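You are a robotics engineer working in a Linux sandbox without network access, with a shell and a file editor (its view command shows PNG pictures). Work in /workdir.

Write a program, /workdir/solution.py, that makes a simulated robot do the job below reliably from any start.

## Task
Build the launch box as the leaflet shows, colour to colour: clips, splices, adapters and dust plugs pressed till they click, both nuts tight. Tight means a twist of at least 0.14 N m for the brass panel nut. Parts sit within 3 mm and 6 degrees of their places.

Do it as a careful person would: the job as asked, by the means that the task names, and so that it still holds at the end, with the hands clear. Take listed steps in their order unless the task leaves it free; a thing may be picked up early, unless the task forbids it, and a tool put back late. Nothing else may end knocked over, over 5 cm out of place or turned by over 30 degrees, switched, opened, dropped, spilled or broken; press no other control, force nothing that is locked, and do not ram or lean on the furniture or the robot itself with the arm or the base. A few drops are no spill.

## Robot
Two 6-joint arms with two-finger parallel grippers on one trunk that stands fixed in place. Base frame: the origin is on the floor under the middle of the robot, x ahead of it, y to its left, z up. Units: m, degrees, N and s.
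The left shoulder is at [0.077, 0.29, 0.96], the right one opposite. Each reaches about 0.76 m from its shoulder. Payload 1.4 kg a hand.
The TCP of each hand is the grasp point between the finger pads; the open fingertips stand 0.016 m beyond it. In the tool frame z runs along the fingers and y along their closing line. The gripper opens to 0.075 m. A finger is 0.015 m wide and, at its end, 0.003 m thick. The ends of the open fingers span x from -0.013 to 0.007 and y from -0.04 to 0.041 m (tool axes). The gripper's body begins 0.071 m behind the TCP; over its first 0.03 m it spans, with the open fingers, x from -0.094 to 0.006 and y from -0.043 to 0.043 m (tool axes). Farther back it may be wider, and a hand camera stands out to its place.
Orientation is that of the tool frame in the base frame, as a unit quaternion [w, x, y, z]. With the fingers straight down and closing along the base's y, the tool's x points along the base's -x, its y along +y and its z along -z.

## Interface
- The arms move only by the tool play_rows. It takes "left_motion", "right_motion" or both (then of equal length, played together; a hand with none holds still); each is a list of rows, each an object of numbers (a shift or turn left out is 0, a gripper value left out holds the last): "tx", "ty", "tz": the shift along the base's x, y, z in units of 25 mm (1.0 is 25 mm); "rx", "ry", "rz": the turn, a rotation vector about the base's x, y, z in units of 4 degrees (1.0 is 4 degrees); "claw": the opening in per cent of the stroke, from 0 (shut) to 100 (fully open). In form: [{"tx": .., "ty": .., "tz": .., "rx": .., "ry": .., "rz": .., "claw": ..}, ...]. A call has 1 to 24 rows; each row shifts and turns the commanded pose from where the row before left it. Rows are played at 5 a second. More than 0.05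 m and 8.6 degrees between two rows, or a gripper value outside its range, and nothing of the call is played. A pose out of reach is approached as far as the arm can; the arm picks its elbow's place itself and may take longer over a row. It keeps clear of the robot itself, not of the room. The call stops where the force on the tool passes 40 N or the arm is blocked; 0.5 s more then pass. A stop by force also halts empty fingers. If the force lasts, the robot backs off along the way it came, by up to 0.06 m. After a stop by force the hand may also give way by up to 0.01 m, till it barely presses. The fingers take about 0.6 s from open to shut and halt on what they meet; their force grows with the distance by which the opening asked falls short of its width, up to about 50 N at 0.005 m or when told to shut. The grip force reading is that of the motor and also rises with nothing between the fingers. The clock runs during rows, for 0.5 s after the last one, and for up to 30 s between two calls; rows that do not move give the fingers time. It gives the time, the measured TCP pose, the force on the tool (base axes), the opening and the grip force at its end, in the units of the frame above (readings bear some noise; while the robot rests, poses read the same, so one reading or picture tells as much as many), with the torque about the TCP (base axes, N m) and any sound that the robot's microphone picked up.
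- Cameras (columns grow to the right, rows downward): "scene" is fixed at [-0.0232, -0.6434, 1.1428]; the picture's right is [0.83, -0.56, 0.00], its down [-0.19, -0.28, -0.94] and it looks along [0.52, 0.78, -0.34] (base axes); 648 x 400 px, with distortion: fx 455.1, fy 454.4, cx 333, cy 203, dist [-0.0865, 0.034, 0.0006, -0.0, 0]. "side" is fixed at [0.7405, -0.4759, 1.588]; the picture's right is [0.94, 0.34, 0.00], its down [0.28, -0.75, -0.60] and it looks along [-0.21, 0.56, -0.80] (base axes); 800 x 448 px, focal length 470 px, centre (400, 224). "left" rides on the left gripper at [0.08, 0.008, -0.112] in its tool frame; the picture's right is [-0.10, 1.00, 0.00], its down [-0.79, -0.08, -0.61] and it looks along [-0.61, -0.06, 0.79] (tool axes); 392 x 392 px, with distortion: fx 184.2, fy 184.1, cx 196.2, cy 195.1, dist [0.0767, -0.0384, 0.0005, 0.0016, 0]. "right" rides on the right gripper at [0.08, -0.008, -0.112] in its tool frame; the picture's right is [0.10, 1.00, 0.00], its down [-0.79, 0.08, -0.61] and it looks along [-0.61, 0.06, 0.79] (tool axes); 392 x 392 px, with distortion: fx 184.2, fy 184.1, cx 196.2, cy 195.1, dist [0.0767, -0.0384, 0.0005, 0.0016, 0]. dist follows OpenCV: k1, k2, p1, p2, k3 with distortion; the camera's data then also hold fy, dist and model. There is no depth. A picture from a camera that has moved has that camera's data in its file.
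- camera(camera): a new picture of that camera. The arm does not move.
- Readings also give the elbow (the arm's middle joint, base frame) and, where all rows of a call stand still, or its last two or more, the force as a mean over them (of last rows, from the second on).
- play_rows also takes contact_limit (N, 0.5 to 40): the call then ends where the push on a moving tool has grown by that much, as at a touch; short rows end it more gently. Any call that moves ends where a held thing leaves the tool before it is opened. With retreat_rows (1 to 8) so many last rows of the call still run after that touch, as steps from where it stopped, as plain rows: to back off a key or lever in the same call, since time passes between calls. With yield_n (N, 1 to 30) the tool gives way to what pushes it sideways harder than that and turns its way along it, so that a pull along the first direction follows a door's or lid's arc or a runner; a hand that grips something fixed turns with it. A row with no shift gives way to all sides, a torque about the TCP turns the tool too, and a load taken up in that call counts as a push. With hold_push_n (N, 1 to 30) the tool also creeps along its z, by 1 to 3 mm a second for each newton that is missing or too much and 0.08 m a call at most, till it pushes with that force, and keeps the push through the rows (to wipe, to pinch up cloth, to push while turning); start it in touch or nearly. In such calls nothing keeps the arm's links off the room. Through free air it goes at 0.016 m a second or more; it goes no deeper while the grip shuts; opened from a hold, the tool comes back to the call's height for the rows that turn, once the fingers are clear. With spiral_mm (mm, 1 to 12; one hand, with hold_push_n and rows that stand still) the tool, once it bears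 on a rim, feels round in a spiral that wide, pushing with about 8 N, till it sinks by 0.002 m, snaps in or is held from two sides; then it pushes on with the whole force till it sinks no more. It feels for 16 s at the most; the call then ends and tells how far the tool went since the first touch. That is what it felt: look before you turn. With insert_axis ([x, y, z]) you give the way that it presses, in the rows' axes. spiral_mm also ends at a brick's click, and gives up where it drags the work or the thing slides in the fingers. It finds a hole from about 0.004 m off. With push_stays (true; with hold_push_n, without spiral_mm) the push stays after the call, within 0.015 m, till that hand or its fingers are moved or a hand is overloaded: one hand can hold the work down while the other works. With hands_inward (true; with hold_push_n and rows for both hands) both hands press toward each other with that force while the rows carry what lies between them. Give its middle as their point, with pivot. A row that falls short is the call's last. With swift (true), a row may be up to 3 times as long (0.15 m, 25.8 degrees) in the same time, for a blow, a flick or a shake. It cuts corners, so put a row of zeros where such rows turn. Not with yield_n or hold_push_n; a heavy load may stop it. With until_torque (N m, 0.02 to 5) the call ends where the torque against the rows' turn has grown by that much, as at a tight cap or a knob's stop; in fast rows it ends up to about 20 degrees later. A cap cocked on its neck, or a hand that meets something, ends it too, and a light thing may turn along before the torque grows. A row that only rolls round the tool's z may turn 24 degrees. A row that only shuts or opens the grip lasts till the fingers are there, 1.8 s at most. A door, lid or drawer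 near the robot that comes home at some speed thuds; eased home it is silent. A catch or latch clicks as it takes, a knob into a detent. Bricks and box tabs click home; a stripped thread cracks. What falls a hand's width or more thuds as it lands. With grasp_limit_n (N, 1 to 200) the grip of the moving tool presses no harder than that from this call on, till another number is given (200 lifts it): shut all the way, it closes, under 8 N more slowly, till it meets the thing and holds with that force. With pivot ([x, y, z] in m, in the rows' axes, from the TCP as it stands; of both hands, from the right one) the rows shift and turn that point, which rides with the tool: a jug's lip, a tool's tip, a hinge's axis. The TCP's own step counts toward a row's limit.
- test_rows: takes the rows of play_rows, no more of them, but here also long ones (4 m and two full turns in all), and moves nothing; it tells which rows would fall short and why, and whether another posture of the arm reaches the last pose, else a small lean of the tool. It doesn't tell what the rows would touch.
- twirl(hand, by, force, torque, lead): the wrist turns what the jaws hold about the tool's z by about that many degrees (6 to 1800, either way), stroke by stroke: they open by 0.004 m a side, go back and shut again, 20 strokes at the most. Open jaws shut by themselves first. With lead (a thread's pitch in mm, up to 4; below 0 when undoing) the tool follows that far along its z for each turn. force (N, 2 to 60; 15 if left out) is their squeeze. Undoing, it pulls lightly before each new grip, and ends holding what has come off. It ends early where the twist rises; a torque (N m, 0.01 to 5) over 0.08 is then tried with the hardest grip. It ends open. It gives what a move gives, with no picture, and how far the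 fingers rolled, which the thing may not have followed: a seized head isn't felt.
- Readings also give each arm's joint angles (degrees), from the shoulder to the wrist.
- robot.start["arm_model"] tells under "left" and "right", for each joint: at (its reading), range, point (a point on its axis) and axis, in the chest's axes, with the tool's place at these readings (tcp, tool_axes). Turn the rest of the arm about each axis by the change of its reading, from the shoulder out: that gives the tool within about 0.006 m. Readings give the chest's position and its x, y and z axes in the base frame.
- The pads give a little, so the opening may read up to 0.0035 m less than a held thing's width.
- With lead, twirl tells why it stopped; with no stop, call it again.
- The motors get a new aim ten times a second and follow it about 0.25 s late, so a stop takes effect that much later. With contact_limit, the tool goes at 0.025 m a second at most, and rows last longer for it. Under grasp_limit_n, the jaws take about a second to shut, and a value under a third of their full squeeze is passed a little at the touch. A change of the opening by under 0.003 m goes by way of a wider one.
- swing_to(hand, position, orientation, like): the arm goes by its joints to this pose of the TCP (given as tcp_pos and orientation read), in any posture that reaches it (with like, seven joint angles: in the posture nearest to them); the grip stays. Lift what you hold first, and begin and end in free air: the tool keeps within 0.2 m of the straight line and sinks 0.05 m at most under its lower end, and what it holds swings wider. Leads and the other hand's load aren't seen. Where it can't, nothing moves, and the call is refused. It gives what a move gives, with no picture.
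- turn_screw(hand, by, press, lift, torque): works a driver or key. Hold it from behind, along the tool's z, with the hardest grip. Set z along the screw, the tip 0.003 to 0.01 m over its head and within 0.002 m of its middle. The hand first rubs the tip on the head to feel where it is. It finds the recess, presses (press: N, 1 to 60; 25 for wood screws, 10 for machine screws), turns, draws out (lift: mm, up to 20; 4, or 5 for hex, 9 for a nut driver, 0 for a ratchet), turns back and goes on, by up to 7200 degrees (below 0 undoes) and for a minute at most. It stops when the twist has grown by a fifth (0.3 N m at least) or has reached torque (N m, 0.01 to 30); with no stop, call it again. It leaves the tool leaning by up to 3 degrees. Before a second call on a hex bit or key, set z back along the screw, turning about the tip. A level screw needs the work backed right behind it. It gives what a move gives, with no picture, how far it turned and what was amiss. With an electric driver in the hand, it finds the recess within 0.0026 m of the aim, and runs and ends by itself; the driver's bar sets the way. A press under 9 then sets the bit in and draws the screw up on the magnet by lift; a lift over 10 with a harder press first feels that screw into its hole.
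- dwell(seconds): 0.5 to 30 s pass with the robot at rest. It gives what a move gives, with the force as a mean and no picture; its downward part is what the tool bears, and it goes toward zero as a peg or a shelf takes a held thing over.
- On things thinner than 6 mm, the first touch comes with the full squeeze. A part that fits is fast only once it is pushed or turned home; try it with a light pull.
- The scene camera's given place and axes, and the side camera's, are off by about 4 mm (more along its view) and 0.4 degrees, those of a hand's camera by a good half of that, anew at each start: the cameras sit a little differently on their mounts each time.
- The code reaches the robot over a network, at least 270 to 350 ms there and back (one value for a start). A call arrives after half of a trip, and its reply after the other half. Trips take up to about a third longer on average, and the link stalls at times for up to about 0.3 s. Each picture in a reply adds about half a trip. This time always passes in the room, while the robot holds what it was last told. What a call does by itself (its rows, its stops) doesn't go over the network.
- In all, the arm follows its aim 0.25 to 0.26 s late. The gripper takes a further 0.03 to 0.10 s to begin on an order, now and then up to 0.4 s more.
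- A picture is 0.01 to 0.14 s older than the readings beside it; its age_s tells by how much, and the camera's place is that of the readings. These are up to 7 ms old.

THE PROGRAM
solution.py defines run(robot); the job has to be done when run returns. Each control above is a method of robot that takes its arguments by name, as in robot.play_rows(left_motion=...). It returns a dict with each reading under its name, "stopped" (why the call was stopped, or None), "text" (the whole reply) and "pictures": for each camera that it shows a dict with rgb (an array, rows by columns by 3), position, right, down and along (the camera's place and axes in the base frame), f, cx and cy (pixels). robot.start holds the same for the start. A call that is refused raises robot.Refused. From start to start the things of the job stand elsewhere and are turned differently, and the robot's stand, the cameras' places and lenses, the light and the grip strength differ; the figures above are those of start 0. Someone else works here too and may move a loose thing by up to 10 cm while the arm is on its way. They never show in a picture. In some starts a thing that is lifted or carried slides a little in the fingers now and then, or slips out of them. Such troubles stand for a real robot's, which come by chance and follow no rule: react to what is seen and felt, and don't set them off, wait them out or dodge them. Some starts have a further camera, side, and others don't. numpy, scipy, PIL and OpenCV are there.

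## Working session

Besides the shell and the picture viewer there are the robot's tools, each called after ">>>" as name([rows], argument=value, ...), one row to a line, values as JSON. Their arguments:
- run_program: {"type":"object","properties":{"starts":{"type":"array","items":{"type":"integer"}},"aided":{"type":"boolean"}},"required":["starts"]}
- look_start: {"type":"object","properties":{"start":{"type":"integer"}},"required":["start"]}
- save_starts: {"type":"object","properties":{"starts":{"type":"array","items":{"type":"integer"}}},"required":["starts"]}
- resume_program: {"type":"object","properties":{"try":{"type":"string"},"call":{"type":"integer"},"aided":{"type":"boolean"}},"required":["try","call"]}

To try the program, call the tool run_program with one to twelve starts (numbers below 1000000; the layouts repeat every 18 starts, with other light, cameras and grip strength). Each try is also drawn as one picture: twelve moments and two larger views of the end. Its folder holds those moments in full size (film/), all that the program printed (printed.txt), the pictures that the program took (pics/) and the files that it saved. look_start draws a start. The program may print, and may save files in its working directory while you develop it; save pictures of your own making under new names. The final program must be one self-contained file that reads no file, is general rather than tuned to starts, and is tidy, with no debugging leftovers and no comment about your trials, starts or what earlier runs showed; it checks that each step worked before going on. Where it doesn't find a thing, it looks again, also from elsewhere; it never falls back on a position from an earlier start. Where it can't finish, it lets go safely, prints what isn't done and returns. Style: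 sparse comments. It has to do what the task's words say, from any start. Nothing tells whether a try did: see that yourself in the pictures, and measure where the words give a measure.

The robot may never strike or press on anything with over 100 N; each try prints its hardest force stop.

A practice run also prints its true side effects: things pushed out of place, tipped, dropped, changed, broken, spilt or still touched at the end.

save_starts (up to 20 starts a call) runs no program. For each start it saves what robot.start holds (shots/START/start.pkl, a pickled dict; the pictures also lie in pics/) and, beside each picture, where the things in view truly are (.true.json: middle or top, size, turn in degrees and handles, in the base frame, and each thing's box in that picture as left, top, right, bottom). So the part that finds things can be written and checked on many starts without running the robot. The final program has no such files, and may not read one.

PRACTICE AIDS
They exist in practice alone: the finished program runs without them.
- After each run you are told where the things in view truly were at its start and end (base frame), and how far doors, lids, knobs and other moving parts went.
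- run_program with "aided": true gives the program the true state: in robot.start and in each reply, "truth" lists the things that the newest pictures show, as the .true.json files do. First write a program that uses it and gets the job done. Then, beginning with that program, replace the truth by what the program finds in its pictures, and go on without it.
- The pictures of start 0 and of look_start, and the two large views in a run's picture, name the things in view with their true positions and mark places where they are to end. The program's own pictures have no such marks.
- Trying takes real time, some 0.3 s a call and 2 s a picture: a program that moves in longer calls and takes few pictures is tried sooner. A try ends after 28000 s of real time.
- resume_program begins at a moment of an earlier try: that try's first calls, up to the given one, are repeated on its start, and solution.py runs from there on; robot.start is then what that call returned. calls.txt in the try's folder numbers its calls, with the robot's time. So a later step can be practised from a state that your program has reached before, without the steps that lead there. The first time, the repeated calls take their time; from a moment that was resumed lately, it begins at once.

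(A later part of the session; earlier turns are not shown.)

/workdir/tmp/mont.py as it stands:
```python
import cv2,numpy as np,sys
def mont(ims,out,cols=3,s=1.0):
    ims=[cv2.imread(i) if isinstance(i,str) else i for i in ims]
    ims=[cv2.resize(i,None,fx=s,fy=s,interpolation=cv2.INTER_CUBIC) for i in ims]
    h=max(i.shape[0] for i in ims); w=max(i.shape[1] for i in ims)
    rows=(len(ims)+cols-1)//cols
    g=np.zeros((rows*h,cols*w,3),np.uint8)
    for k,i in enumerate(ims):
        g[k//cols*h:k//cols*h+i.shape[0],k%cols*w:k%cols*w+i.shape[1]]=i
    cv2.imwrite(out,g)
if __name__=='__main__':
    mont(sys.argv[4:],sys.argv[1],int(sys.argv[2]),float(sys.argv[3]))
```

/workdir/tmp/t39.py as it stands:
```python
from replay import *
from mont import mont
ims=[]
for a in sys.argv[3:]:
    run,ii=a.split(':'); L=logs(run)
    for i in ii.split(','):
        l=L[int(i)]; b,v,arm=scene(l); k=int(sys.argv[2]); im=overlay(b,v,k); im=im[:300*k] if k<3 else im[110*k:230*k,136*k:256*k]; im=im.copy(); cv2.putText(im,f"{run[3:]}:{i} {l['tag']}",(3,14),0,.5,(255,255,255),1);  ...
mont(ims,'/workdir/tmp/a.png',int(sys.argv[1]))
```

```bash
cd /workdir/tmp && python3 t39.py 3 1 031_start4:161,170,179,192,155,156 && cat ../src/d_world.py
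```

```text
# ---------------------------------------------------------------- what stands where

FREE = np.eye(6)
CASE, PANEL = Model(case_solids()), Model(panel_solids())
SHUT_CASE = Model(case_solids(), raised(panel_solids(), LEDGE))
SEATED_PANEL = Model(panel_solids(), raised(case_solids(), -LEDGE))
FORM = dict(SHAPE, case=CASE, panel=PANEL)
KINDS = {RED: ['clip'], ORANGE: ['spool'], PURPLE: ['splice'], WARM: ['spool', 'nut', 'adapter', 'plug'],
         GREEN: ['adapter', 'plug'], TEAL: ['adapter', 'plug'], BLUE: ['adapter', 'plug']}
AREA = dict(spool=2500e-6, clip=500e-6, splice=300e-6, nut=470e-6, adapter=400e-6, plug=200e-6)
BRASS_SATURATION = 0.5
TRAY_FLOOR = 6 * MM
CELL = 0.005
CELLS = np.stack(np.meshgrid(np.arange(0.24, 0.88, CELL), np.arange(-0.52, 0.78, CELL), TABLE), -1)[:, :, 0]


class Thing:
    """A part, the case, the panel or a fixture. Its pose is kept relative to the thing or arm that it is on."""

    def __init__(self, kind, hue=None, T=None, form=None):
        self.kind, self.hue, self.local, self.own_form = kind, hue, T, form
        self.on = self.taken = self.origin = None
        self.blobs, self.failed = [], []
        self.known = False
        self.turned = 0.0

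    @property
    def form(self):
        return self.own_form or FORM[self.kind]

    @property
    def held(self):
        return isinstance(self.on, Arm)

    @property
    def T(self):
        return self.local if self.on is None else (self.on.tool if self.held else self.on.T) @ self.local

    @property
    def centre(self):
        return apply(self.T, self.form.middle)

    @property
    def hull(self):
        return apply(self.T, self.form.hull)

    @property
    def lift(self):
        return self.hull[:, 2].min() - TABLE

    @property
    def girth(self):
        return norm((self.hull - self.centre)[:, :2], axis=1).max()

    def spacing(self, X):
        """How far points are from the thing's footprint."""
        if self.kind in SHAPE:
            return norm(X[..., :2] - self.centre[:2], axis=-1) - self.girth
        d = abs(apply(inv(self.T), X)[..., :2]) - self.form.size[:2] / 2
        return norm(np.maximum(d, 0), axis=-1) + np.minimum(d.max(-1), 0)

    def put(self, T):
        if isinstance(self.on, Thing):
            self.on.put(T @ inv(self.local))
        else:
            self.local = inv(self.on.tool) @ T if self.held else T

    def doubt(self, kind):
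        """How unlike that kind the part's blobs are."""
        if self.known:
            return 0.0 if kind == self.kind else np.inf
        area = np.median([b.area(self.centre) for b in self.blobs])
        return 3 * abs(np.log(area / AREA[kind])) + off_colour(self.blobs, kind) + 1 / len(self.blobs)

    def sighted(self, blob, height):
        self.blobs = [b for b in self.blobs if b.whole] + [blob]
        centre = triangulate(self.blobs, height)
        self.local = pose(p=centre - self.form.middle)
        self.kind = min(KINDS[self.hue], key=self.doubt)
        self.local = pose(p=centre - self.form.middle)


def off_colour(blobs, kind):
    brass = np.percentile([b.saturation for b in blobs], 75) > BRASS_SATURATION
    return blobs[0].hue == WARM and kind != 'spool' and brass != (kind == 'nut')


def triangulate(blobs, height, weight=0.03):
    across = [np.eye(3) - np.outer(b.ray, b.ray) for b in blobs]
    return np.linalg.solve(sum(across) + weight * np.outer(UP, UP),
                           sum(A @ b.eye for A, b in zip(across, blobs)) + weight * height * UP)


def rests(kind, leaning):
    """The orientations in which a part can come to rest, each with the turns to try and a handicap."""
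    shape, full = SHAPE[kind], rad(np.arange(0, 360, 22.5))
    turns = full[:1] if shape.lathed else full[:8]
    if leaning:
        slants = [rot_y(rad(a)) @ rot_z(rad(b)) for a in (35, 130) for b in ([0] if shape.lathed else [0, 90])]
        return [(R, full, 1.5) for R in slants] + [(np.eye(3), turns, 1.4)]
    overturned = [(rot_x(np.pi), turns, 1.35)] if kind in ('nut', 'clip') else []
    return [(np.eye(3), turns, 1.0)] + [(R, full, 1.15) for R in shape.sides()] + overturned


def fixture(X):
    """A tray or the leaflet as a box round its outline X. Only the leaflet's near side lies on the table."""
    leaflet = X[:, 0].max() > 0.8

    def bulk(R):
        return (X @ R)[:, 0].mean() - (X @ R)[:, 0].min() if leaflet else np.ptp(X @ R, axis=0)[:2].prod()

    R = min((rot_z(a) for a in rad(range(-45, 45))), key=bulk)
    low, high = (X @ R).min(0), (X @ R).max(0)
    dx, dy, _ = (high - low) / MM + 4
    solids = [box(0, 0, 0, 50, dx, dy)] if leaflet else [box(0, 0, 0, 6, dx, dy), box(0, 0, 0, 15, dx - 16, dy - 16)]
    return Thing('leaflet' if leaflet else 'tray', T=pose(R, R @ (low + high) / 2), form=Solids(solids))


def clearance(X, thing, cap):
    near = X[norm(X - thing.centre, axis=1) < thing.form.radius + cap]
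    return min(cap, thing.form.distances(apply(inv(thing.T), near)).min()) if len(near) else cap


class Bench:
    """All that is known of the table top."""

    def __init__(self):
        self.case, self.panel = Thing('case'), Thing('panel')
        self.parts, self.fixtures, self.reserved, self.strays = [], [], [], []
        self.edges = None

    @property
    def frames(self):
        return [t for t in (self.case, self.panel) if t.local is not None]

    @property
    def things(self):
        return self.frames + self.parts + self.fixtures

    @property
    def loose(self):
        return [p for p in self.parts if p.on is None]

    @property
    def shut(self):
        return self.panel.on is self.case

    @contextlib.contextmanager
    def keeping_off(self, place):
        """Nothing is set down on the place meanwhile."""
        self.reserved.append(place)
        try:
            yield place
        finally:
            self.reserved.remove(place)

    def model(self, frame):
        return frame.form if not self.shut else SHUT_CASE if frame is self.case else SEATED_PANEL

    def on_show(self):
        """The held part and those fitted parts that the panel does not cover."""
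        return [p for p in self.parts if p.on and (not self.shut or p.kind in ('nut', 'adapter', 'plug'))]

    def first_hit(self, eye, rays):
        """How far each ray goes before it meets case or panel."""
        return np.min([np.full(len(rays), np.inf)] + [
            f.form.cast(apply(inv(f.T), eye), rays @ f.T[:3, :3])[0] for f in self.frames], axis=0)

    def open_to(self, eye, X, margin):
        return self.first_hit(eye, unit(X - eye)) > norm(X - eye, axis=1) - margin

    def in_plain_sight(self, eye, centre, radius):
        return self.open_to(eye, centre + radius * np.r_[[[0, 0, 0]], FREE[:2, :3], -FREE[:2, :3]], radius).all()

    # ------------------------------------------------------------ case and panel

    def marks(self, frame):
        if frame is self.panel:
            return [(CLASS[k], c) for _, c, _, k in PANEL.paint]
        wound = {p.hue for p in self.parts if p.on is self.case and p.kind == 'spool'}
        return [(CLASS[k], np.array([x, y, 30 if CLASS[k] in wound else 9]) * MM) for k, (x, y) in HUBS.items()]

    def guesses(self, view, frame):
        """Poses of the frame that put its coloured marks on blobs."""
        marks, z = self.marks(frame), TABLE if frame.local is None else frame.T[2, 3]
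        blobs = {hue: view.blobs(hue)[:6] for hue, _ in marks}
        out = []
        for (hue_a, a), (hue_b, b) in itertools.combinations(marks, 2):
            for A, B in itertools.product(blobs[hue_a], blobs[hue_b]):
                A, B = A.at_height(z + a[2]), B.at_height(z + b[2])
                if norm(b - a) > 0.07 and abs(norm((B - A)[:2]) / norm((b - a)[:2]) - 1) < 0.16:
                    R = rot_z(bearing(B - A) - bearing(b - a))
                    T = pose(R, (A + B) / 2 - R @ (a + b) / 2)
                    uv = np.int32(np.clip(view.pixel(apply(T, [c for _, c in marks])) + 0.5, 0, view.size - 1))
                    hits = np.mean(view.colours[uv[:, 1], uv[:, 0]] == [hue for hue, _ in marks])
                    if hits >= 0.5 or frame is self.case:
                        out.append((hits, T))
        return [T for _, T in sorted(out, key=lambda o: -o[0])[:4]]

    def spot(self, view, frame, spread, least=130, search=True):
        """The frame's pose in the camera's frame, the share of its edges met, and the information on it."""
        model, camera = self.model(frame), inv(view.T)
        pieces = [apply(p.T, np.vstack(rings(s))) for p in self.on_show() for s in p.form.solids]
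        if frame is self.case and not self.shut and self.panel.local is not None and self.panel.lift > 0.02:
            pieces.append(self.panel.hull)
        view.hidden = view.hand | view.covered(pieces, 3)
        fits = [(None, 0.0, None)]
        if frame.local is not None:
            fits.append(fit_edges(view, model, camera @ frame.T, (6, 4, 2.5, 2), spread, least))
        if search and fits[-1][1] < 0.75:
            for T, turn in itertools.product(self.guesses(view, frame), rad([0, -7, 7])):
                if fits[-1][1] < 0.75:
                    fits.append(fit_edges(view, model, camera @ T @ pose(rot_z(turn)), (9, 6, 4, 2.5, 2),
                                          np.maximum(spread, [0.02, 0.02, 0, 0, 0, 0.1]), max(least, 130)))
        return max(fits, key=lambda f: f[1])

    def track(self, view, frame, **options):
        """Updates where the frame stands; returns its pose as this view has it, or None."""
        if self.shut and frame is self.case:
            return self.under_panel(view, self.track(view, self.panel, **options))
        M, score, _ = self.spot(view, frame, [5 * MM, 5 * MM, 1.5 * MM, rad(0.4), rad(0.4), rad(2)], **options)
        if score < 0.58:
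            return None
        T = view.T @ M
        frame.put(flat(T[0, 3], T[1, 3], yaw_of(T), TABLE if frame.local is None else frame.T[2, 3]))
        return T

    def under_panel(self, view, P):
        """The shut case's pose, given the panel's: they differ only by the play between them."""
        if P is None:
            return None
        T = P @ inv(self.panel.local)
        M, score, _ = fit_edges(view, SHUT_CASE, inv(view.T) @ T, (2.5, 2), [0.3 * MM] * 2 + [1e-6] * 3 + [0.003], 60)
        return view.T @ M if score > 0.5 and norm(gap(T, view.T @ M)[:3]) < 2 * MM else T

    def calibrate(self, view):
        """Feeds the view's sightings of case and panel to the rig; tells whether one was taken."""
        rig, taken = view.arm.rig, False
        for frame in (self.case, self.panel):
            M, score, information = self.spot(view, frame, [0.02] * 3 + [0.08] * 3)
            if score < 0.62 or norm(M[:3, 3]) > 0.42:
                continue
            T = view.T @ M
            fits = frame.local is not None and rig.update(view, frame.kind, M, information)
            if not fits and (frame.local is None or score > 0.7 and norm(gap(frame.T, T)[:2]) > 0.015):
                rig.reset(frame.kind, T)
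                fits = rig.update(view, frame.kind, M, information)
            if fits:
                frame.put(rig.place(frame.kind))
                view.arm.locate(view)
                taken = True
        return taken

    # ------------------------------------------------------------ the table

    def table_colours(self, view, X):
        """The view's colours at points of the table's plane, masked where it does not show them."""
        uv, away = view.pixel(X), X - view.T[:3, 3]
        view.hidden = view.hand | view.covered([t.hull for t in self.frames], 3)
        shown = view.shows(uv) & (norm(away, axis=-1) < 0.45) & (away @ view.T[:3, 2] > 0.05)
        return np.ma.array(view.sample(uv).clip(0), mask=np.repeat(~shown[..., None], 3, -1))

    def edge(self, views, axis, start, end, span):
        """Where, going outward along an axis, the first long and sharp change of colour lies."""
        steps = np.arange(start, end, np.sign(end - start) * 2 * MM)
        X = steps[:, None, None] * FREE[axis, :3] + np.linspace(*span, 80)[:, None] * FREE[1 - axis, :3] + UP * TABLE
        rgb = np.ma.log(np.ma.concatenate([self.table_colours(view, X) for view in views], 1) + 10)
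        change = abs(rgb[4:] - rgb[:-4]).max(2)
        return steps[4:][np.argmax(np.r_[(np.ma.median(change, 1).filled(1) > 0.11)[:-1], True])]

    def chart(self, views):
        """Finds the table's extent and the white things on it: trays and the leaflet."""
        self.edges = [self.edge(views, 0, 0.42, 0.24, (-0.3, 0.52)), self.edge(views, 1, 0.44, 0.85, (0.37, 0.75)),
                      self.edge(views, 1, -0.25, -0.6, (0.37, 0.75)) + 0.035]
        seen, white = np.zeros((2,) + CELLS.shape[:2])
        for view in views:
            rgb = self.table_colours(view, CELLS)
            shown = ~rgb.mask[..., 0]
            light, saturation = rgb.data[shown].mean(1), hue_saturation(rgb.data[shown] / view.cast)[1]
            seen[shown] += 1
            white[shown] += (saturation < 0.25) & (light > 1.5 * np.percentile(np.r_[light[saturation < 0.2], 100], 35))
        self.fixtures = []
        white = cv2.morphologyEx(np.uint8((white > 0.5 * seen) & (self.from_edge(CELLS) > 0)), cv2.MORPH_CLOSE, np.ones((3, 3)))
        for contour in cv2.findContours(white, cv2.RETR_EXTERNAL, cv2.CHAIN_APPROX_NONE)[0]:
            if cv2.contourArea(contour) * CELL ** 2 > 0.002:
                self.fixtures.append(fixture(CELLS[contour[:, 0, 1], contour[:, 0, 0]]))

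    def from_edge(self, X):
        near, left, right = self.edges
        return np.min([X[..., 0] - near, left - X[..., 1], X[..., 1] - right], axis=0)

    # ------------------------------------------------------------ small parts

    def paint(self, view, hue, but=None):
        """Where this colour shows without there being a loose part."""
        pieces = [p.hull for p in self.on_show() if p.hue == hue and p is not but]
        for frame in self.frames:
            marks = frame.form.paint[:1] if self.shut and frame is self.case else frame.form.paint
            pieces += [apply(frame.T, np.vstack(rings(s))) for s in marks if CLASS[s[3]] == hue]
        return view.covered(pieces, 4)

    def height_for(self, blob):
        """The likely height of a blob's middle."""
        on_panel = self.shut and self.case.spacing(blob.at_height(TABLE + 0.06)) < 0
        return TABLE + (0.06 if on_panel else 0.01)

    def in_print(self, X):
        return any(t.kind == 'leaflet' and t.spacing(X) < -4 * MM for t in self.fixtures)

    def notice(self, view):
        """Adds the loose parts that the view shows and forgets those that it shows to be gone."""
        eye = view.T[:3, 3]
        for hue in HUES:
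            loose, met = [p for p in self.loose if p.hue == hue], []
            paint = self.paint(view, hue)
            for blob in view.blobs(hue, paint):
                part = min(loose, key=lambda p: blob.miss(p.centre) - p.form.radius, default=None)
                if part is None or blob.miss(part.centre) > part.form.radius + 7 * MM:
                    X = blob.at_height(self.height_for(blob))
                    plausible = (self.from_edge(X) > -0.015 and X[0] < 0.8 and norm(X - eye) < 0.42 and not self.in_print(X)
                                 and (90e-6 if blob.whole else 250e-6) < blob.area(X) < 5000e-6
                                 and (hue == PURPLE or blob.slenderness() < 3.5)
                                 and not any(k == hue and blob.miss(Y) < 0.012 for k, Y in self.strays))
                    if not plausible:
                        continue
                    part = Thing(KINDS[hue][0], hue)
                    loose.append(part)
                    self.parts.append(part)
                if part not in met and not part.known and (blob.whole or not part.blobs):
                    part.sighted(blob, self.height_for(blob))
                met.append(part)
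            for part in loose:
                if self.in_print(part.centre) or part not in met and self.surely_gone(view, part, paint):
                    self.parts.remove(part)

    def surely_gone(self, view, part, paint):
        eye, place = view.T[:3, 3], view.covered([part.hull], 2)
        screen = view.covered([t.hull for t in self.things if t.held], 3)
        return (norm(part.centre - eye) < 0.34 and view.shows(view.pixel(part.hull), 6).all() and place.any()
                and not (view.hand | screen | paint | (view.colours > 0))[place].any()
                and self.in_plain_sight(eye, part.centre, 6 * MM))

    def blob_of(self, view, part):
        centre, radius = part.centre, part.form.radius
        near = [b for b in view.blobs(part.hue, self.paint(view, part.hue, part)) if b.miss(centre) < radius + 7 * MM]
        return max(near, key=lambda b: b.angle * np.exp(-(b.miss(centre) / radius) ** 2), default=None)

    def patch(self, view, part, centre, radius):
        eye, screened = view.T[:3, 3], view.fingers.copy()
        if not self.in_plain_sight(eye, centre, radius):
            v, u = np.nonzero(view.covered([centre + radius * np.r_[np.eye(3), -np.eye(3)] * 1.8]))
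            near = self.first_hit(eye, view.rays(np.c_[u, v]) @ view.T[:3, :3].T) < norm(centre - eye) - radius
            screened[v[near], u[near]] = True
        others = [p.hull for p in self.loose if p.hue == part.hue and p is not part]
        others += [t.hull for t in self.fixtures if t.kind == 'leaflet' and part.hue == WARM]
        return Patch(view, part.hue, centre, radius, screened, self.paint(view, part.hue, part) | view.covered(others, 3))

    def identify(self, part, views):
        """Finds a part's kind and pose from two views; False if they show no such part."""
        blobs = [self.blob_of(view, part) for view in views]
        if None in blobs:
            return False
        X = triangulate(blobs, part.centre[2], 0.003)
        if max(b.miss(X) for b in blobs) > 5 * MM:
            return False
        big = np.mean([b.area(X) for b in blobs]) > 1000e-6
        kinds = KINDS[part.hue]
        if part.hue == WARM:
            kinds = ['spool'] if big else kinds[1:]
        patches = [self.patch(view, part, X, max(SHAPE[k].radius for k in kinds) + 3 * MM) for view in views]
        fits = []
        for leaning, kind in itertools.product((False, True), kinds):
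            if leaning and (big or min(f[0] for f in fits) < 0.05):
                break
            shape, freedom = SHAPE[kind], list(range(6)) if leaning else [0, 1, 2, 5]
            for R, turns, handicap in rests(kind, leaning):
                trials = [pose(rot_z(a) @ R, X - rot_z(a) @ R @ shape.middle) for a in turns]
                T = min(trials, key=lambda T: sum(np.sum(p.misfit(shape, T) ** 2) for p in patches))
                T, cost = fit_part(shape, patches, T, FREE[freedom], np.repeat([0.01, 0.5], 3)[freedom], 4 + 3 * leaning)
                fits.append((cost * handicap * (1 + off_colour(blobs, kind)), kind, T))
        cost, kind, T = min(fits, key=lambda f: f[0])
        if cost > 0.35:
            return False
        part.kind, part.local, part.known = kind, T, True
        self.ground(part)
        return True

    def ground(self, part):
        """Sets a part down on the table or on a tray unless something else may bear it."""
        under = [t for t in self.things if t is not part and t.spacing(part.centre) < 3 * MM]
        on_tray = any(t.kind == 'tray' and t.spacing(part.centre) < -6 * MM for t in under)
        floor = TRAY_FLOOR if on_tray else 0.0
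        if not under or part.lift < floor + 2.5 * MM:
            part.put(shifted(part.T, UP * (floor - part.lift)))

    def correct(self, view, part):
        """Refits a standing part; False if it is not there. A grazing view tells its height, not its turn."""
        steep, blob = view.steepness(part.centre), self.blob_of(view, part)
        rise, turns = np.interp(steep, [0.25, 0.6], [0.8, 0.3]), [UP] * int(steep > 0.36)
        return blob is not None and (self.refit(view, part, rise, turns, blob) or steep < 0.45 and blob.miss(part.centre) < 3 * MM)

    def refit(self, view, part, rise, turns, blob=None):
        """Corrects a part's pose across the line of sight; rise weighs height against place. False: no fit."""
        T, ray = part.T, unit(part.centre - view.T[:3, 3])
        side = unit(np.cross(UP, ray))
        ways = np.array([side, unit(np.cross(ray, side) * [1, 1, rise ** 2])])
        if blob and blob.whole and blob.miss(part.centre) > 4 * MM + 0.1 * part.form.radius:
            steps = np.linalg.solve(np.column_stack([*ways, -blob.ray]), blob.eye - part.centre)
            T = shifted(T, steps[:2] @ ways)
        turns = [a for a in turns if not part.form.lathed or abs(a @ T[:3, 2]) < 0.9]
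        freedom = [np.r_[w, 0, 0, 0] for w in ways] + [np.r_[0, 0, 0, a] for a in turns]
        patch = self.patch(view, part, apply(T, part.form.middle), part.form.radius + 4 * MM)
        T, cost = fit_part(part.form, [patch], T, freedom, [0.01] * 2 + [0.2] * len(turns))
        if cost < 0.3:
            part.put(T)
        return cost < 0.3
```

View /workdir/tmp/a.png

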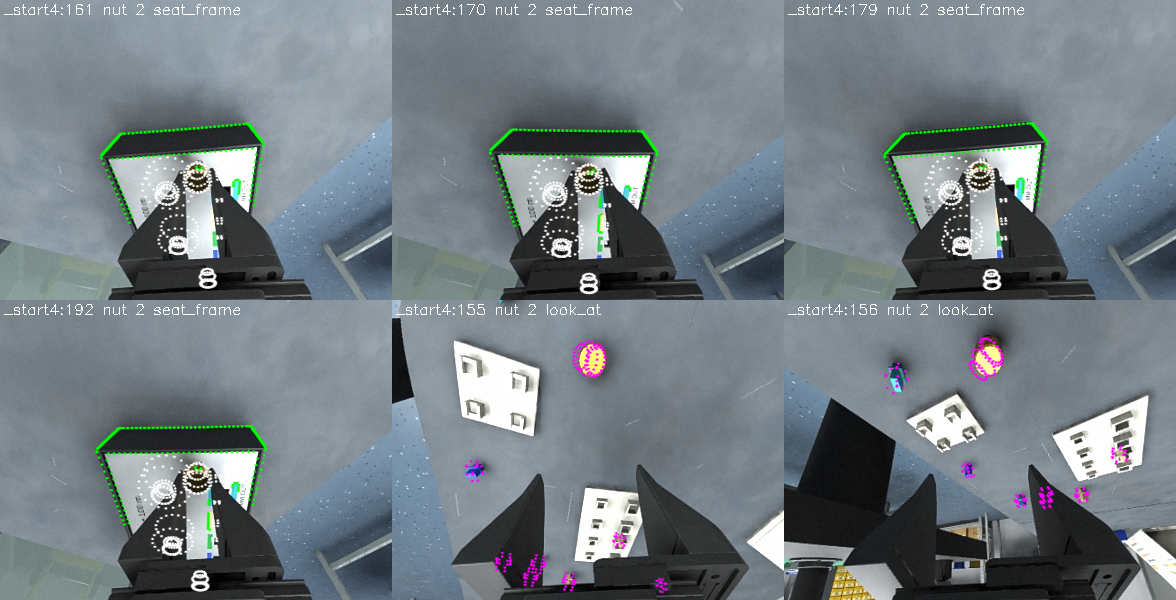

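```bash
cd /workdir/tmp && cat t37.py && sed -n 1,260p ../src/b_vision.py
```

```text
from replay import *
from mont import mont
ims=[]
def diag(b,v,frame,k=2):
    M,sc,_=b.spot(v,frame,[5*MM,5*MM,1.5*MM,rad(.4),rad(.4),rad(2)],least=60)
    P,N,step=visible_edges(v,b.model(frame),M); uv=v.project(apply(M,P)); f,w=match_edges(v,uv,N,step,2); r=((uv-f)*N).sum(1)
    img=cv2.resize(np.uint8(255*(v.rgb/255)**.6),None,fx=k,fy=k,interpolation=cv2.INTER_CUBIC)
    for (x,y),ww,rr in zip((uv+.5)*k-.5,w,r): cv2.circle(img,(int(x*16),int(y*16)),18,(255,0,0) if ww==0 else (0,255,0) if abs(rr)<.6 else (255,255,0),-1,cv2.LINE_AA,4)
    return img[...,::-1].copy(),sc,len(P)
if __name__=='__main__':
  for a in sys.argv[1:]:
    run,i=a.split(':'); l=logs(run)[int(i)]; b,v,arm=scene(l); fr=b.panel if any(s[0]=='panel' for s in l.get('spot',[])) else b.case
    im,sc,n=diag(b,v,fr); im=im[:600].copy(); cv2.putText(im,f"{a} {sc:.2f} {n}",(3,14),0,.5,(255,255,255),1); ims.append(im)
  mont(ims,'/workdir/tmp/a.png',2)
# ---------------------------------------------------------------- models (sizes in mm)

def box(x, y, z0, z1, dx, dy, colour=''):
    return False, np.array([x, y, (z0 + z1) / 2]) * MM, np.array([dx, dy, z1 - z0]) * MM / 2, colour


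def disc(x, y, z0, z1, d, colour=''):
    return (True,) + box(x, y, z0, z1, d, d, colour)[1:]


RGB = dict(table=(95, 98, 104), black=(35, 35, 37), alu=(185, 185, 188), white=(190, 188, 182),
           steel=(150, 150, 155), hole=(60, 60, 64), yellow=(215, 165, 20), orange=(215, 80, 25),
           red=(180, 35, 35), purple=(120, 80, 170), brass=(170, 130, 40),
           blue=(30, 55, 185), green=(40, 130, 55), beige=(200, 170, 115), teal=(45, 155, 165))
HUBS = {'yellow': (-46, 24), 'orange': (46, 24)}
CRADLES = ((-36, -36), (36, -36))
STUDS = ((-88, -14), (88, -14))
PORTS = {'blue': (-54, -38), 'green': (-18, -38), 'beige': (18, -38), 'teal': (54, -38)}
RIM, LEDGE, STUD_TOP, PIN_TOP, PLATE = 54.5, 50.0, 58.0, 38.3, 2.0


def case_solids():
    s = [box(0, 0, 0, 3, 206, 136, 'black'), box(0, -68, 16.5, 39.4, 110.6, 0.05, 'yellow')]
    for e in (-1, 1):
        s += [box(0, e * 66.5, 0, RIM, 206, 3, 'black'), box(e * 101.5, 0, 0, RIM, 3, 136, 'black')]
    for colour, (x, y) in HUBS.items():
        s += [disc(x, y, 3, 3.3, 40.3, colour), disc(x, y, 3, 27.2, 14.4, colour), disc(x, y, 3, PIN_TOP, 5, 'steel')]
    for x, y in STUDS:
        s += [box(np.sign(x) * 90, y, 0, LEDGE, 20, 20, 'black'), disc(x, y, LEDGE, STUD_TOP, 5, 'steel')]
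    for (x0, y), e in itertools.product(CRADLES, (-1, 1)):
        x = x0 + 16.7 * e
        for bx, by, top, dx, dy in ((x, y, 14.2, 11.7, 13.3), (x + 4.6 * e, y, 18.1, 2.5, 13.3),
                                    (x, y - 5.45, 19.5, 11.7, 2.5), (x, y + 5.45, 19.5, 11.7, 2.5)):
            s += [box(bx, by, 3, top, dx, dy, 'black'), box(bx, by, top, top + 0.02, dx, dy, 'white')]
    return s


def panel_solids():
    top, paint = PLATE, PLATE + 0.02
    s = [box(0, 0, 0, top, 198, 128, 'alu'), box(0, 14, 20, 26.5, 65, 13.3, 'black')]
    for colour, (x, y) in PORTS.items():
        s += [box(x, y, top, paint, 14, 11.6, 'hole')]
        s += [box(x, y + 11 * e, top, paint, 28, 6, colour) for e in (-1, 1)]
    for x, y in STUDS:
        s += [disc(x, y, top, paint, 7.2, 'hole'), disc(np.sign(x) * 26, 14, top, 20, 7.6, 'black')]
    return s


def raised(solids, dz):
    return [(r, c + UP * dz * MM, h, k) for r, c, h, k in solids]


def rings(solid, n=20):
    """The lower and the upper outline of a solid."""
    is_round, c, h, _ = solid
    a = np.linspace(0, 2 * np.pi, n, endpoint=False)
    ring = np.c_[np.cos(a), np.sin(a), 0 * a] * 1.008 if is_round else [[1, -1, 0], [1, 1, 0], [-1, 1, 0], [-1, -1, 0]]
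    return c + ring * h - h[2] * UP, c + ring * h + h[2] * UP


# Slabs from the foot up; 'dark' and 'light' mark a hole's mouth and the splice's cap.
SHAPES = {
    'spool': [disc(0, 0, 0, 2, 56), disc(0, 0, 2, 24, 50, 'none'), disc(0, 0, 24, 26, 56),
              disc(0, 0, 26, 26.02, 16, 'none')],
    'clip': [disc(0, 0, 0, 10.4, 23.7), disc(0, 0, 10.4, 11.7, 21.9), disc(0, 0, 0, 0.02, 5.2, 'dark')],
    'splice': [box(0, 0, 0, 4.7, 37.8, 6.1), box(0, 0, 4.7, 6.5, 30, 5.2, 'light')],
    'nut': [disc(0, 0, 0, 1.3, 15.5), disc(0, 0, 1.3, 7, 11), disc(0, 0, 7, 16.5, 21.2), disc(0, 0, 16.5, 17.7, 18.5)],
    'adapter': [box(0, 0, 0, 11, 13.2, 10.8), box(0, 0, 11, 13.4, 22, 10.9), box(0, 0, 13.4, 25.6, 13.1, 11.2),
                box(0, 0, 24.8, 24.82, 9, 7.2, 'dark')],
    'plug': [box(0, 0, 0, 8, 9, 7), box(0, 0, 8, 9.5, 13, 10.7), box(0, 0, 9.5, 20.3, 11.3, 5.7)],
}


class Solids:
    """Upright boxes and cylinders in one frame."""

    def __init__(self, solids):
        self.solids = solids
        self.round = np.array([s[0] for s in solids])
        self.lathed = self.round[0]
        self.mid = np.array([s[1] for s in solids])
        self.half = np.array([s[2] for s in solids])
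        X = np.vstack([np.vstack(rings(s)) for s in solids])
        self.hull = X[ConvexHull(X).vertices]
        self.size = np.ptp(self.hull, axis=0)
        self.middle = UP * self.hull[:, 2].max() / 2
        self.radius = norm(self.hull - self.middle, axis=1).max()

    def distances(self, X):
        """Signed distance of each point from the nearest solid."""
        d = abs(X[:, None] - self.mid) - self.half
        d[:, self.round, :2] = (norm(X[:, None, :2] - self.mid[self.round, :2], axis=2)
                                - self.half[self.round, 0])[..., None] * [1, 0] - [0, 1]
        return (norm(np.maximum(d, 0), axis=2) + np.minimum(d.max(2), 0)).min(1)

    def cast(self, eye, rays):
        """Distance to and index of the first solid on each ray (-1: none)."""
        rel = self.mid - eye
        i, k = np.nonzero((rel ** 2).sum(1) - (rays @ rel.T) ** 2 < (self.half ** 2).sum(1))
        d, c, h = np.where(abs(rays[i]) < 1e-9, 1e-9, rays[i]), rel[k], self.half[k]
        near, far = (c - np.sign(d) * h) / d, (c + np.sign(d) * h) / d
        r = self.round[k]
        a, b = (d[r, :2] ** 2).sum(1), (d[r, :2] * c[r, :2]).sum(1)
        q = b * b - a * ((c[r, :2] ** 2).sum(1) - h[r, 0] ** 2)
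        root = np.sqrt(np.maximum(q, 0))
        near[r, :2] = np.where(q > 0, (b - root) / a, np.inf)[:, None]
        far[r, :2] = ((b + root) / a)[:, None]
        t = near.max(1)
        hit = np.flatnonzero((t < far.min(1)) & (t > 0))
        hit = hit[np.argsort(-t[hit])]
        dist, index = np.full(len(rays), np.inf), np.full(len(rays), -1)
        dist[i[hit]], index[i[hit]] = t[hit], k[hit]
        return dist, index


class Model(Solids):
    """Case or panel, for edge fitting. The others give no edges but may hide some or lie behind them."""

    def __init__(self, solids, others=()):
        super().__init__([*solids, *others])
        self.own = solids
        self.rgb = np.array([RGB[s[3]] for s in self.solids] + [RGB['table']], float)
        self.paint = [s for s in solids if s[3] in CLASS]
        self.fixed = self.fixed_edges()

    @staticmethod
    def along(a, b):
        n = int(np.clip(norm(b - a) / 0.0025, 2, 30))
        return np.c_[a + (b - a) * (np.arange(n)[:, None] + 1) / (n + 1), np.tile(unit(b - a), (n, 1))]

    def fixed_edges(self):
        out = []
        for is_round, c, h, _ in self.own:
            ends = [(1,) if v < 1e-4 else (-1, 1) for v in h]
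            if is_round:
                a = np.linspace(0, 2 * np.pi, int(np.clip(2500 * h[0], 10, 40)), endpoint=False)
                ring = np.c_[np.cos(a), np.sin(a), 0 * a]
                out += [np.c_[c + h[0] * ring + e * h[2] * UP, np.cross(UP, ring)] for e in ends[2]]
                continue
            for i in np.flatnonzero(h >= MM):
                j, k = (i + 1) % 3, (i + 2) % 3
                E = np.diag(h)
                for m in (c + a * E[j] + b * E[k] for a in ends[j] for b in ends[k]):
                    out.append(self.along(m - E[i], m + E[i]))
        return np.vstack(out)

    def edges(self, eye):
        """Points on the edges with their tangents."""
        out = [self.fixed]
        for is_round, c, h, _ in self.own:
            e = (eye - c)[:2]
            if is_round and h[2] > MM and norm(e) > h[0]:
                for a in np.arctan2(e[1], e[0]) + np.array([-1, 1]) * np.arccos(h[0] / norm(e)):
                    m = c + h[0] * np.array([np.cos(a), np.sin(a), 0])
                    out.append(self.along(m - h[2] * UP, m + h[2] * UP))
        out = np.vstack(out)
        return out[:, :3], out[:, 3:]


# ---------------------------------------------------------------- pictures

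RED, ORANGE, WARM, GREEN, TEAL, BLUE, PURPLE = range(1, 8)
# Hue range in degrees and least saturation of each class; brass, beige and yellow share one.
HUES = {RED: (-20, 9, 0.4), ORANGE: (9, 29, 0.45), WARM: (29, 66, 0.2), GREEN: (100, 150, 0.3),
        TEAL: (165, 205, 0.3), BLUE: (215, 250, 0.5), PURPLE: (255, 295, 0.2)}
CLASS = dict(red=RED, orange=ORANGE, yellow=WARM, brass=WARM, beige=WARM, green=GREEN, teal=TEAL,
             blue=BLUE, purple=PURPLE)


def grown(mask, n):
    return cv2.dilate(np.uint8(mask), np.ones((2 * n + 1, 2 * n + 1), np.uint8)) > 0


def hue_saturation(rgb):
    a, b = rgb @ [0.816, -0.408, -0.408], rgb @ [0, 0.707, -0.707]
    return (np.degrees(np.arctan2(b, a)) + 40) % 360 - 40, np.hypot(a, b) / (rgb.mean(-1) + 6)


def colour_cast(rgb):
    few = rgb[::4, ::4].reshape(-1, 3)
    grey = few[(hue_saturation(few)[1] < 0.16) & (abs(few.mean(1) - 125) < 65)]
    return np.median(grey / grey.mean(1, keepdims=True), axis=0) if len(grey) > 100 else np.ones(3, np.float32)


def classify(rgb):
    """Each pixel's colour class (0: none)."""
    hue, saturation = hue_saturation(rgb)
    classes = np.zeros(hue.shape, np.uint8)
    for k, (low, high, least) in HUES.items():
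        classes[(hue >= low) & (hue < high) & (saturation > least) & (saturation * rgb.mean(-1) > 12)] = k
    return classes


class Blob(namedtuple('Blob', 'hue pixels eye ray angle saturation whole')):
    """A patch of colour; angle is the solid angle that it fills."""

    def at_height(self, z):
        return self.eye + self.ray * (z - self.eye[2]) / min(self.ray[2], -1e-3)

    def miss(self, X):
        return norm(np.cross(self.ray, X - self.eye))

    def slenderness(self):
        narrow, wide = np.linalg.eigvalsh(np.cov(self.pixels.T))
        return np.sqrt(wide / (narrow + 0.1))

    def area(self, X):
        return self.angle * norm(X - self.eye) ** 2


class View:
    """One picture. T is the camera's pose; hand marks the gripper, hidden all that edge fits skip."""

    def __init__(self, pic):
        self.rgb = np.asarray(pic['rgb'], np.float32)[..., :3]
        self.size = np.array(self.rgb.shape[1::-1])
        self.f = np.array([pic['f'], pic.get('fy') or pic['f']], float)
        self.c = np.array([pic['cx'], pic['cy']], float)
        self.k = np.zeros(5) if pic.get('dist') is None else np.array(pic['dist'], float)
        U, _, Vt = np.linalg.svd(np.column_stack([pic['right'], pic['down'], pic['along']]))
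        self.T = pose(U @ Vt, pic['position'])
        self.hand = self.hidden = np.zeros(self.rgb.shape[:2], bool)
        self.cast = colour_cast(self.rgb)
        self.balanced = self.rgb / self.cast
        self.colours = classify(self.balanced)

    def distort(self, n):
        x, y = n[..., 0], n[..., 1]
        r = np.minimum(x * x + y * y, 2.2)
        k1, k2, p1, p2, k3 = self.k
        g = 1 + r * (k1 + r * (k2 + r * k3))
        return np.stack([x * g + 2 * p1 * x * y + p2 * (r + 2 * x * x),
                         y * g + 2 * p2 * x * y + p1 * (r + 2 * y * y)], -1)

    def project(self, X):
        return self.distort(np.clip(X[..., :2] / np.maximum(X[..., 2:], 1e-3), -4, 4)) * self.f + self.c

    def pixel(self, X):
        return self.project(apply(inv(self.T), X))

    def rays(self, uv):
        d = (np.asarray(uv, float) - self.c) / self.f
        n = d.copy()
        for _ in range(6):
            n += d - self.distort(n)
        return unit(np.concatenate([n, np.ones_like(n[..., :1])], -1))

    def steepness(self, X):
        return unit(self.T[:3, 3] - X)[2]

    def shows(self, uv, margin=3):
        inside = (uv >= margin).all(-1) & (uv <= self.size - 1 - margin).all(-1)
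        ij = np.int32(np.clip(uv + 0.5, 0, self.size - 1))
        return inside & ~self.hidden[ij[..., 1], ij[..., 0]]

    def sample(self, uv):
        uv = uv.astype(np.float32)
        return cv2.remap(self.rgb, uv[..., 0], uv[..., 1], cv2.INTER_CUBIC, borderMode=cv2.BORDER_REPLICATE)

    def covered(self, pieces, grow=0):
```

```bash
cd /workdir/tmp && sed -n 260,468p ../src/b_vision.py; python3 t37.py 031_start4:161 031_start4:170 031_start7:242 031_start7:247
```

```text
    def covered(self, pieces, grow=0):
        """Mask of the convex hulls of sets of points."""
        mask, camera = np.zeros(self.hidden.shape, np.uint8), inv(self.T)
        for X in pieces:
            X = apply(camera, X)
            X = X[X[:, 2] > 0.01]
            if len(X) > 2:
                cv2.fillConvexPoly(mask, cv2.convexHull(np.int32(self.project(X) * 8)), 1, shift=3)
        return grown(mask, grow)

    def blobs(self, hue, skip=False):
        """Patches of one colour class, largest first."""
        own = (self.colours == hue) & ~(self.hand | skip)
        count, labels = cv2.connectedComponents(np.uint8(grown(own, 1)))
        rows, columns = np.nonzero(own)
        label, beside_hand, out = labels[rows, columns], grown(self.hand, 1), []
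        for k in np.flatnonzero(np.bincount(label, minlength=count) >= 10):
            uv = np.c_[columns, rows][label == k]
            ray, at = self.rays(uv.mean(0)), tuple(uv.T[::-1])
            whole = (uv > 0).all() and (uv < self.size - 1).all() and not beside_hand[at].any()
            out.append(Blob(hue, uv, self.T[:3, 3], self.T[:3, :3] @ ray, len(uv) * ray[2] ** 3 / self.f.prod(),
                            np.percentile(hue_saturation(self.balanced[at])[1], 80), whole))
        return sorted(out, key=lambda b: -b.angle)


def visible_edges(view, model, M):
    """Edge points of a model at M (in the camera's frame), with image normals and colour steps."""
    eye = inv(M)[:3, 3]
    P, T = model.edges(eye)
    X = apply(M, P)
    keep = (X[:, 2] > 0.03) & view.shows(view.project(X))
    P, T = P[keep], T[keep]
    keep = model.cast(eye, unit(P - eye))[0] > norm(P - eye, axis=1) - 0.4 * MM
    P, T = P[keep], T[keep]
    uv = view.project(apply(M, P))
    N = unit(view.project(apply(M, P + T * 1e-4)) - uv)[:, ::-1] * [-1, 1]
    beside = uv + N * np.array([-1.4, -0.3, 0.3, 1.4])[:, None, None]
    rgb = model.rgb[model.cast(eye, view.rays(beside.reshape(-1, 2)) @ M[:3, :3])[1]].reshape(4, -1, 3)
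    keep = (rgb[1] != rgb[2]).any(1) & (rgb[0] == rgb[1]).all(1) & (rgb[2] == rgb[3]).all(1)
    return P[keep], N[keep], unit(rgb[2] - rgb[1])[keep]


def match_edges(view, uv, N, step, reach):
    """The nearest strong colour step along each normal, and a weight for it."""
    s = np.arange(-reach - 0.75, reach + 0.76, 0.25)
    line = uv[:, None] + N[:, None] * s[:, None]
    side = N[:, None, ::-1] * [0.7, -0.7]
    g = np.einsum('nsc,nc->ns', sum(view.sample(line + e * side) for e in (-1, 0, 1)) / 3, step)
    g, s = g[:, 4:] - g[:, :-4], s[3:-3]
    peak = (g[:, 1:-1] >= g[:, :-2]) & (g[:, 1:-1] > g[:, 2:])
    j = (g[:, 1:-1] * peak * np.exp(-0.5 * (s / reach) ** 2)).argmax(1)
    i = np.arange(len(uv))
    a, b, c = g[i, j], g[i, j + 1], g[i, j + 2]
    good = peak[i, j] & (b > 7)
    offset = np.where(good, s[j] + 0.125 * (a - c) / np.minimum(a - 2 * b + c, -1e-6), 0)
    return uv + N * offset[:, None], good * np.clip(b / 30, 0, 1)


def fit_edges(view, model, M, reaches, spread, least):
    """Refines M. Returns it with the share of edges met and the information on its twist."""
    start, prior = M, np.diag((0.3 / np.array(spread)) ** 2)
    for n, reach in enumerate(reaches):
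        if n % 2 == 0 or n == len(reaches) - 1:
            P, N, step = visible_edges(view, model, M)
        if len(P) < 25:
            return M, 0.0, prior
        found, weight = match_edges(view, view.project(apply(M, P)), N, step, reach)
        for _ in range(3):
            r, J = jacobian(lambda v: ((view.project(apply(M @ twist(v), P)) - found) * N).sum(1), np.zeros(6), 1e-5)
            w = weight / (1 + (r / (0.15 * reach)) ** 2)
            H = J.T @ (J * w[:, None])
            M = M @ twist(-np.linalg.solve(H + prior, J.T @ (w * r) + prior @ untwist(inv(start) @ M)))
    return M, np.sum((weight > 0) & (abs(r) < 0.6)) / max(len(r), least), H + prior


# ---------------------------------------------------------------- small parts in pictures

def slab_faces(solid):
    """Faces of a slab: corner points, outward normal, and the shading channels that they feed."""
    _, c, h, mark = solid
    low, high = rings(solid)
    faces = [(high, UP), (low, -UP)]
    if h[2] > 1e-4:
        faces += [(np.array([low[i - 1], low[i], high[i], high[i - 1]]), unit((low[i - 1] + high[i]) / 2 - c))
                  for i in range(len(low))]
    out = []
    for points, n in faces:
        feed = [0, 0, 0, 1] if mark == 'dark' else np.r_[n ** 2, 0] * (mark != 'none')
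        out.append((points, n, tuple(255.0 * np.array(feed)), mark == 'light'))
    return out


class Shape(Solids):
    """A small part as a stack of slabs, drawn as coverage maps for its differently lit faces."""
    FINE = 5

    def __init__(self, slabs, matt=0.5):
        super().__init__(slabs)
        self.matt = matt
        self.light = any(s[3] == 'light' for s in slabs)
        faces = [(s[1][2], f) for s in slabs for f in slab_faces(s)]
        self.level = np.array([z for z, _ in faces])
        self.span = np.array([s[2][2] + (s[2][2] < 1e-4) * 2 * MM for s in slabs for _ in slab_faces(s)])
        self.points = np.vstack([f[0] for _, f in faces])
        self.ends = np.cumsum([0] + [len(f[0]) for _, f in faces])
        self.normals = np.array([f[1] for _, f in faces])
        self.feeds = [f[2] for _, f in faces]
        self.cap = np.array([f[3] for _, f in faces])

    def sides(self):
        """The orientations in which the part can lie on its side, with its top toward x."""
        out, a = [], rad(np.arange(50, 131))
        for axis in range(1 if self.lathed else 2):
            height = ((self.hull - self.middle)[:, [axis, 2]] @ [np.sin(a), -np.cos(a)]).max(0)
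            out += [rot_y(a[i]) @ rot_z(-axis * np.pi / 2) for i in range(12, 69) if height[i - 12:i + 13].argmin() == 12]
        return out

    def draw(self, view, M, up, corner, size):
        eye, bright = inv(M)[:3, 3], self.cap & (self.normals @ up > 0.7)
        uv = np.int32(((view.project(apply(M, self.points)) - corner + 0.5) * self.FINE - 0.5) * 16)
        canvas = np.zeros((size[1] * self.FINE, size[0] * self.FINE, 4), np.uint8)
        front = np.flatnonzero(((eye - self.points[self.ends[:-1]]) * self.normals).sum(1) > 0)
        for i in front[np.argsort((self.span - abs(self.level - eye[2]))[front], kind='stable')]:
            cv2.fillConvexPoly(canvas, uv[self.ends[i]:self.ends[i + 1]], (0, 0, 0, 255) if bright[i] else self.feeds[i], shift=4)
        return np.float32(cv2.resize(canvas, tuple(int(v) for v in size), interpolation=cv2.INTER_AREA)) / 255


class Patch:
    """The pixels round a part, reduced to how much of the part's colour each one holds."""

    def __init__(self, view, hue, centre, radius, screened, alike):
        """The part may be covered where screened, and other things of its colour may show where alike."""
        self.view, self.camera = view, inv(view.T)
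        X = apply(self.camera, centre)
        uv = view.project(X)
        reach = np.ptp(view.project(X + radius * np.r_[np.eye(3), -np.eye(3)]), axis=0) / 2 + 4
        self.corner = np.int32(np.clip(uv - reach, 0, view.size - 8))
        self.size = np.int32(np.clip(uv + reach + 1, self.corner + 8, view.size)) - self.corner
        window = np.s_[self.corner[1]:self.corner[1] + self.size[1], self.corner[0]:self.corner[0] + self.size[0]]
        rgb, classes = view.balanced[window], view.colours[window]
        own = classes == hue
        self.use = ~grown(cv2.erode(np.uint8((classes > 0) & ~own), np.ones((3, 3))), 3)
        screened, alike = screened[window], alike[window]
        own &= self.use & ~alike
        self.floor, self.ceiling = np.where(alike, 0, -9)[self.use], np.where(screened, 0, 9)[self.use]
        self.clear = ~(screened | alike)[self.use]
        self.count = int(own.sum())
        mean = rgb[own].mean(0) if self.count else np.array(RGB[next(k for k in CLASS if CLASS[k] == hue)], float)
        around = np.r_[rgb[self.use & ~grown(classes == hue, 3)], np.full((20, 3), 60.0)]
        tint = rgb @ np.linalg.solve(around.T @ around / len(around) + 30 * np.eye(3), mean)
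        light = rgb @ [0.299, 0.587, 0.114]
        self.inner = ~(grown(~own, 1) | screened)
        self.tint = tint[self.use] / (np.percentile(tint[own], 80) if self.count else np.inf)
        self.light = np.float32(light / (np.percentile(light[own], 65) if self.count else 100))

    def misfit(self, shape, T):
        """Residuals of the part at T: its outline in the blurred colour, its faces in the brightness."""
        faces = cv2.GaussianBlur(shape.draw(self.view, self.camera @ T, T[2, :3], self.corner, self.size), (3, 3), 0.45)
        cover = faces.sum(2)
        solid = cover ** 6 * self.use + 1e-6
        around = cv2.GaussianBlur(solid * self.light, (5, 5), 0.8) / cv2.GaussianBlur(solid, (5, 5), 0.8)
        lit = cover * (solid * self.light + (1 - solid) * around)
        B = cv2.GaussianBlur(np.dstack([cover, faces[..., 3], lit]), (7, 7), 1.15)[self.use]
        expect = np.array([0.9, 0, 0] if shape.light else [0.2, 0, 0.75])
        a = np.linalg.solve(B.T * self.clear @ B + 3 * np.eye(3), B.T * self.clear @ self.tint + 3 * expect)
        a *= max(1.0, 0.7 / max(a[0] + a[2], 0.1))
        C, light = faces[self.inner], self.light[self.inner]
        expect = np.r_[0.6 + 0.45 * T[2, :3] ** 2, 1.3 if shape.light else 0.4]
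        b = np.linalg.solve(C.T @ C + np.eye(4), C.T @ light + expect)
        b[3] = max(b[3], 1.5 * b[:3].mean()) if shape.light else min(b[3], 0.8 * b[:3].mean())
        return np.r_[np.clip(B @ a - self.tint, self.floor, self.ceiling), shape.matt * (C @ b - cover[self.inner] * light)]


def refine(residual, x, step, rounds=6):
    """Gauss-Newton with central differences; returns the parameters and the sum of squares."""
    r = residual(x)
    for _ in range(rounds):
        J = np.column_stack([(residual(x + e) - residual(x - e)) / 2 for e in np.diag(step)])
        d = -np.linalg.solve(J.T @ J + 1e-3 * np.eye(len(x)), J.T @ r)
        d /= max(1.0, abs(d).max() / 8)
        for gain in (1.0, 0.4):
            trial = residual(x + gain * d * step)
            if trial @ trial < r @ r:
                x, r = x + gain * d * step, trial
                break
        else:
            break
        if abs(d).max() < 0.15:
            break
    return x, float(r @ r)


SHAPE = {kind: Shape(slabs, 0.05 if kind == 'nut' else 0.4) for kind, slabs in SHAPES.items()}


def fit_part(shape, patches, T, freedom, spread, rounds=6):
    """Fits a part's pose. Each row of freedom is a shift and a turn about its middle, with its spread."""
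    middle, freedom, spread = apply(T, shape.middle), np.asarray(freedom, float), np.asarray(spread, float)

    def at(x):
        v = x @ freedom
        return shifted(turned(T, v[3:], middle), v[:3])

    def residual(x):
        return np.concatenate([p.misfit(shape, at(x)) for p in patches] + [0.3 * x / spread])

    step = np.where(norm(freedom[:, :3], axis=1) > 0, 0.35 * MM, rad(2.5))
    x, cost = refine(residual, np.zeros(len(step)), step, rounds)
    return at(x), cost / max(1, sum(p.count for p in patches))
```

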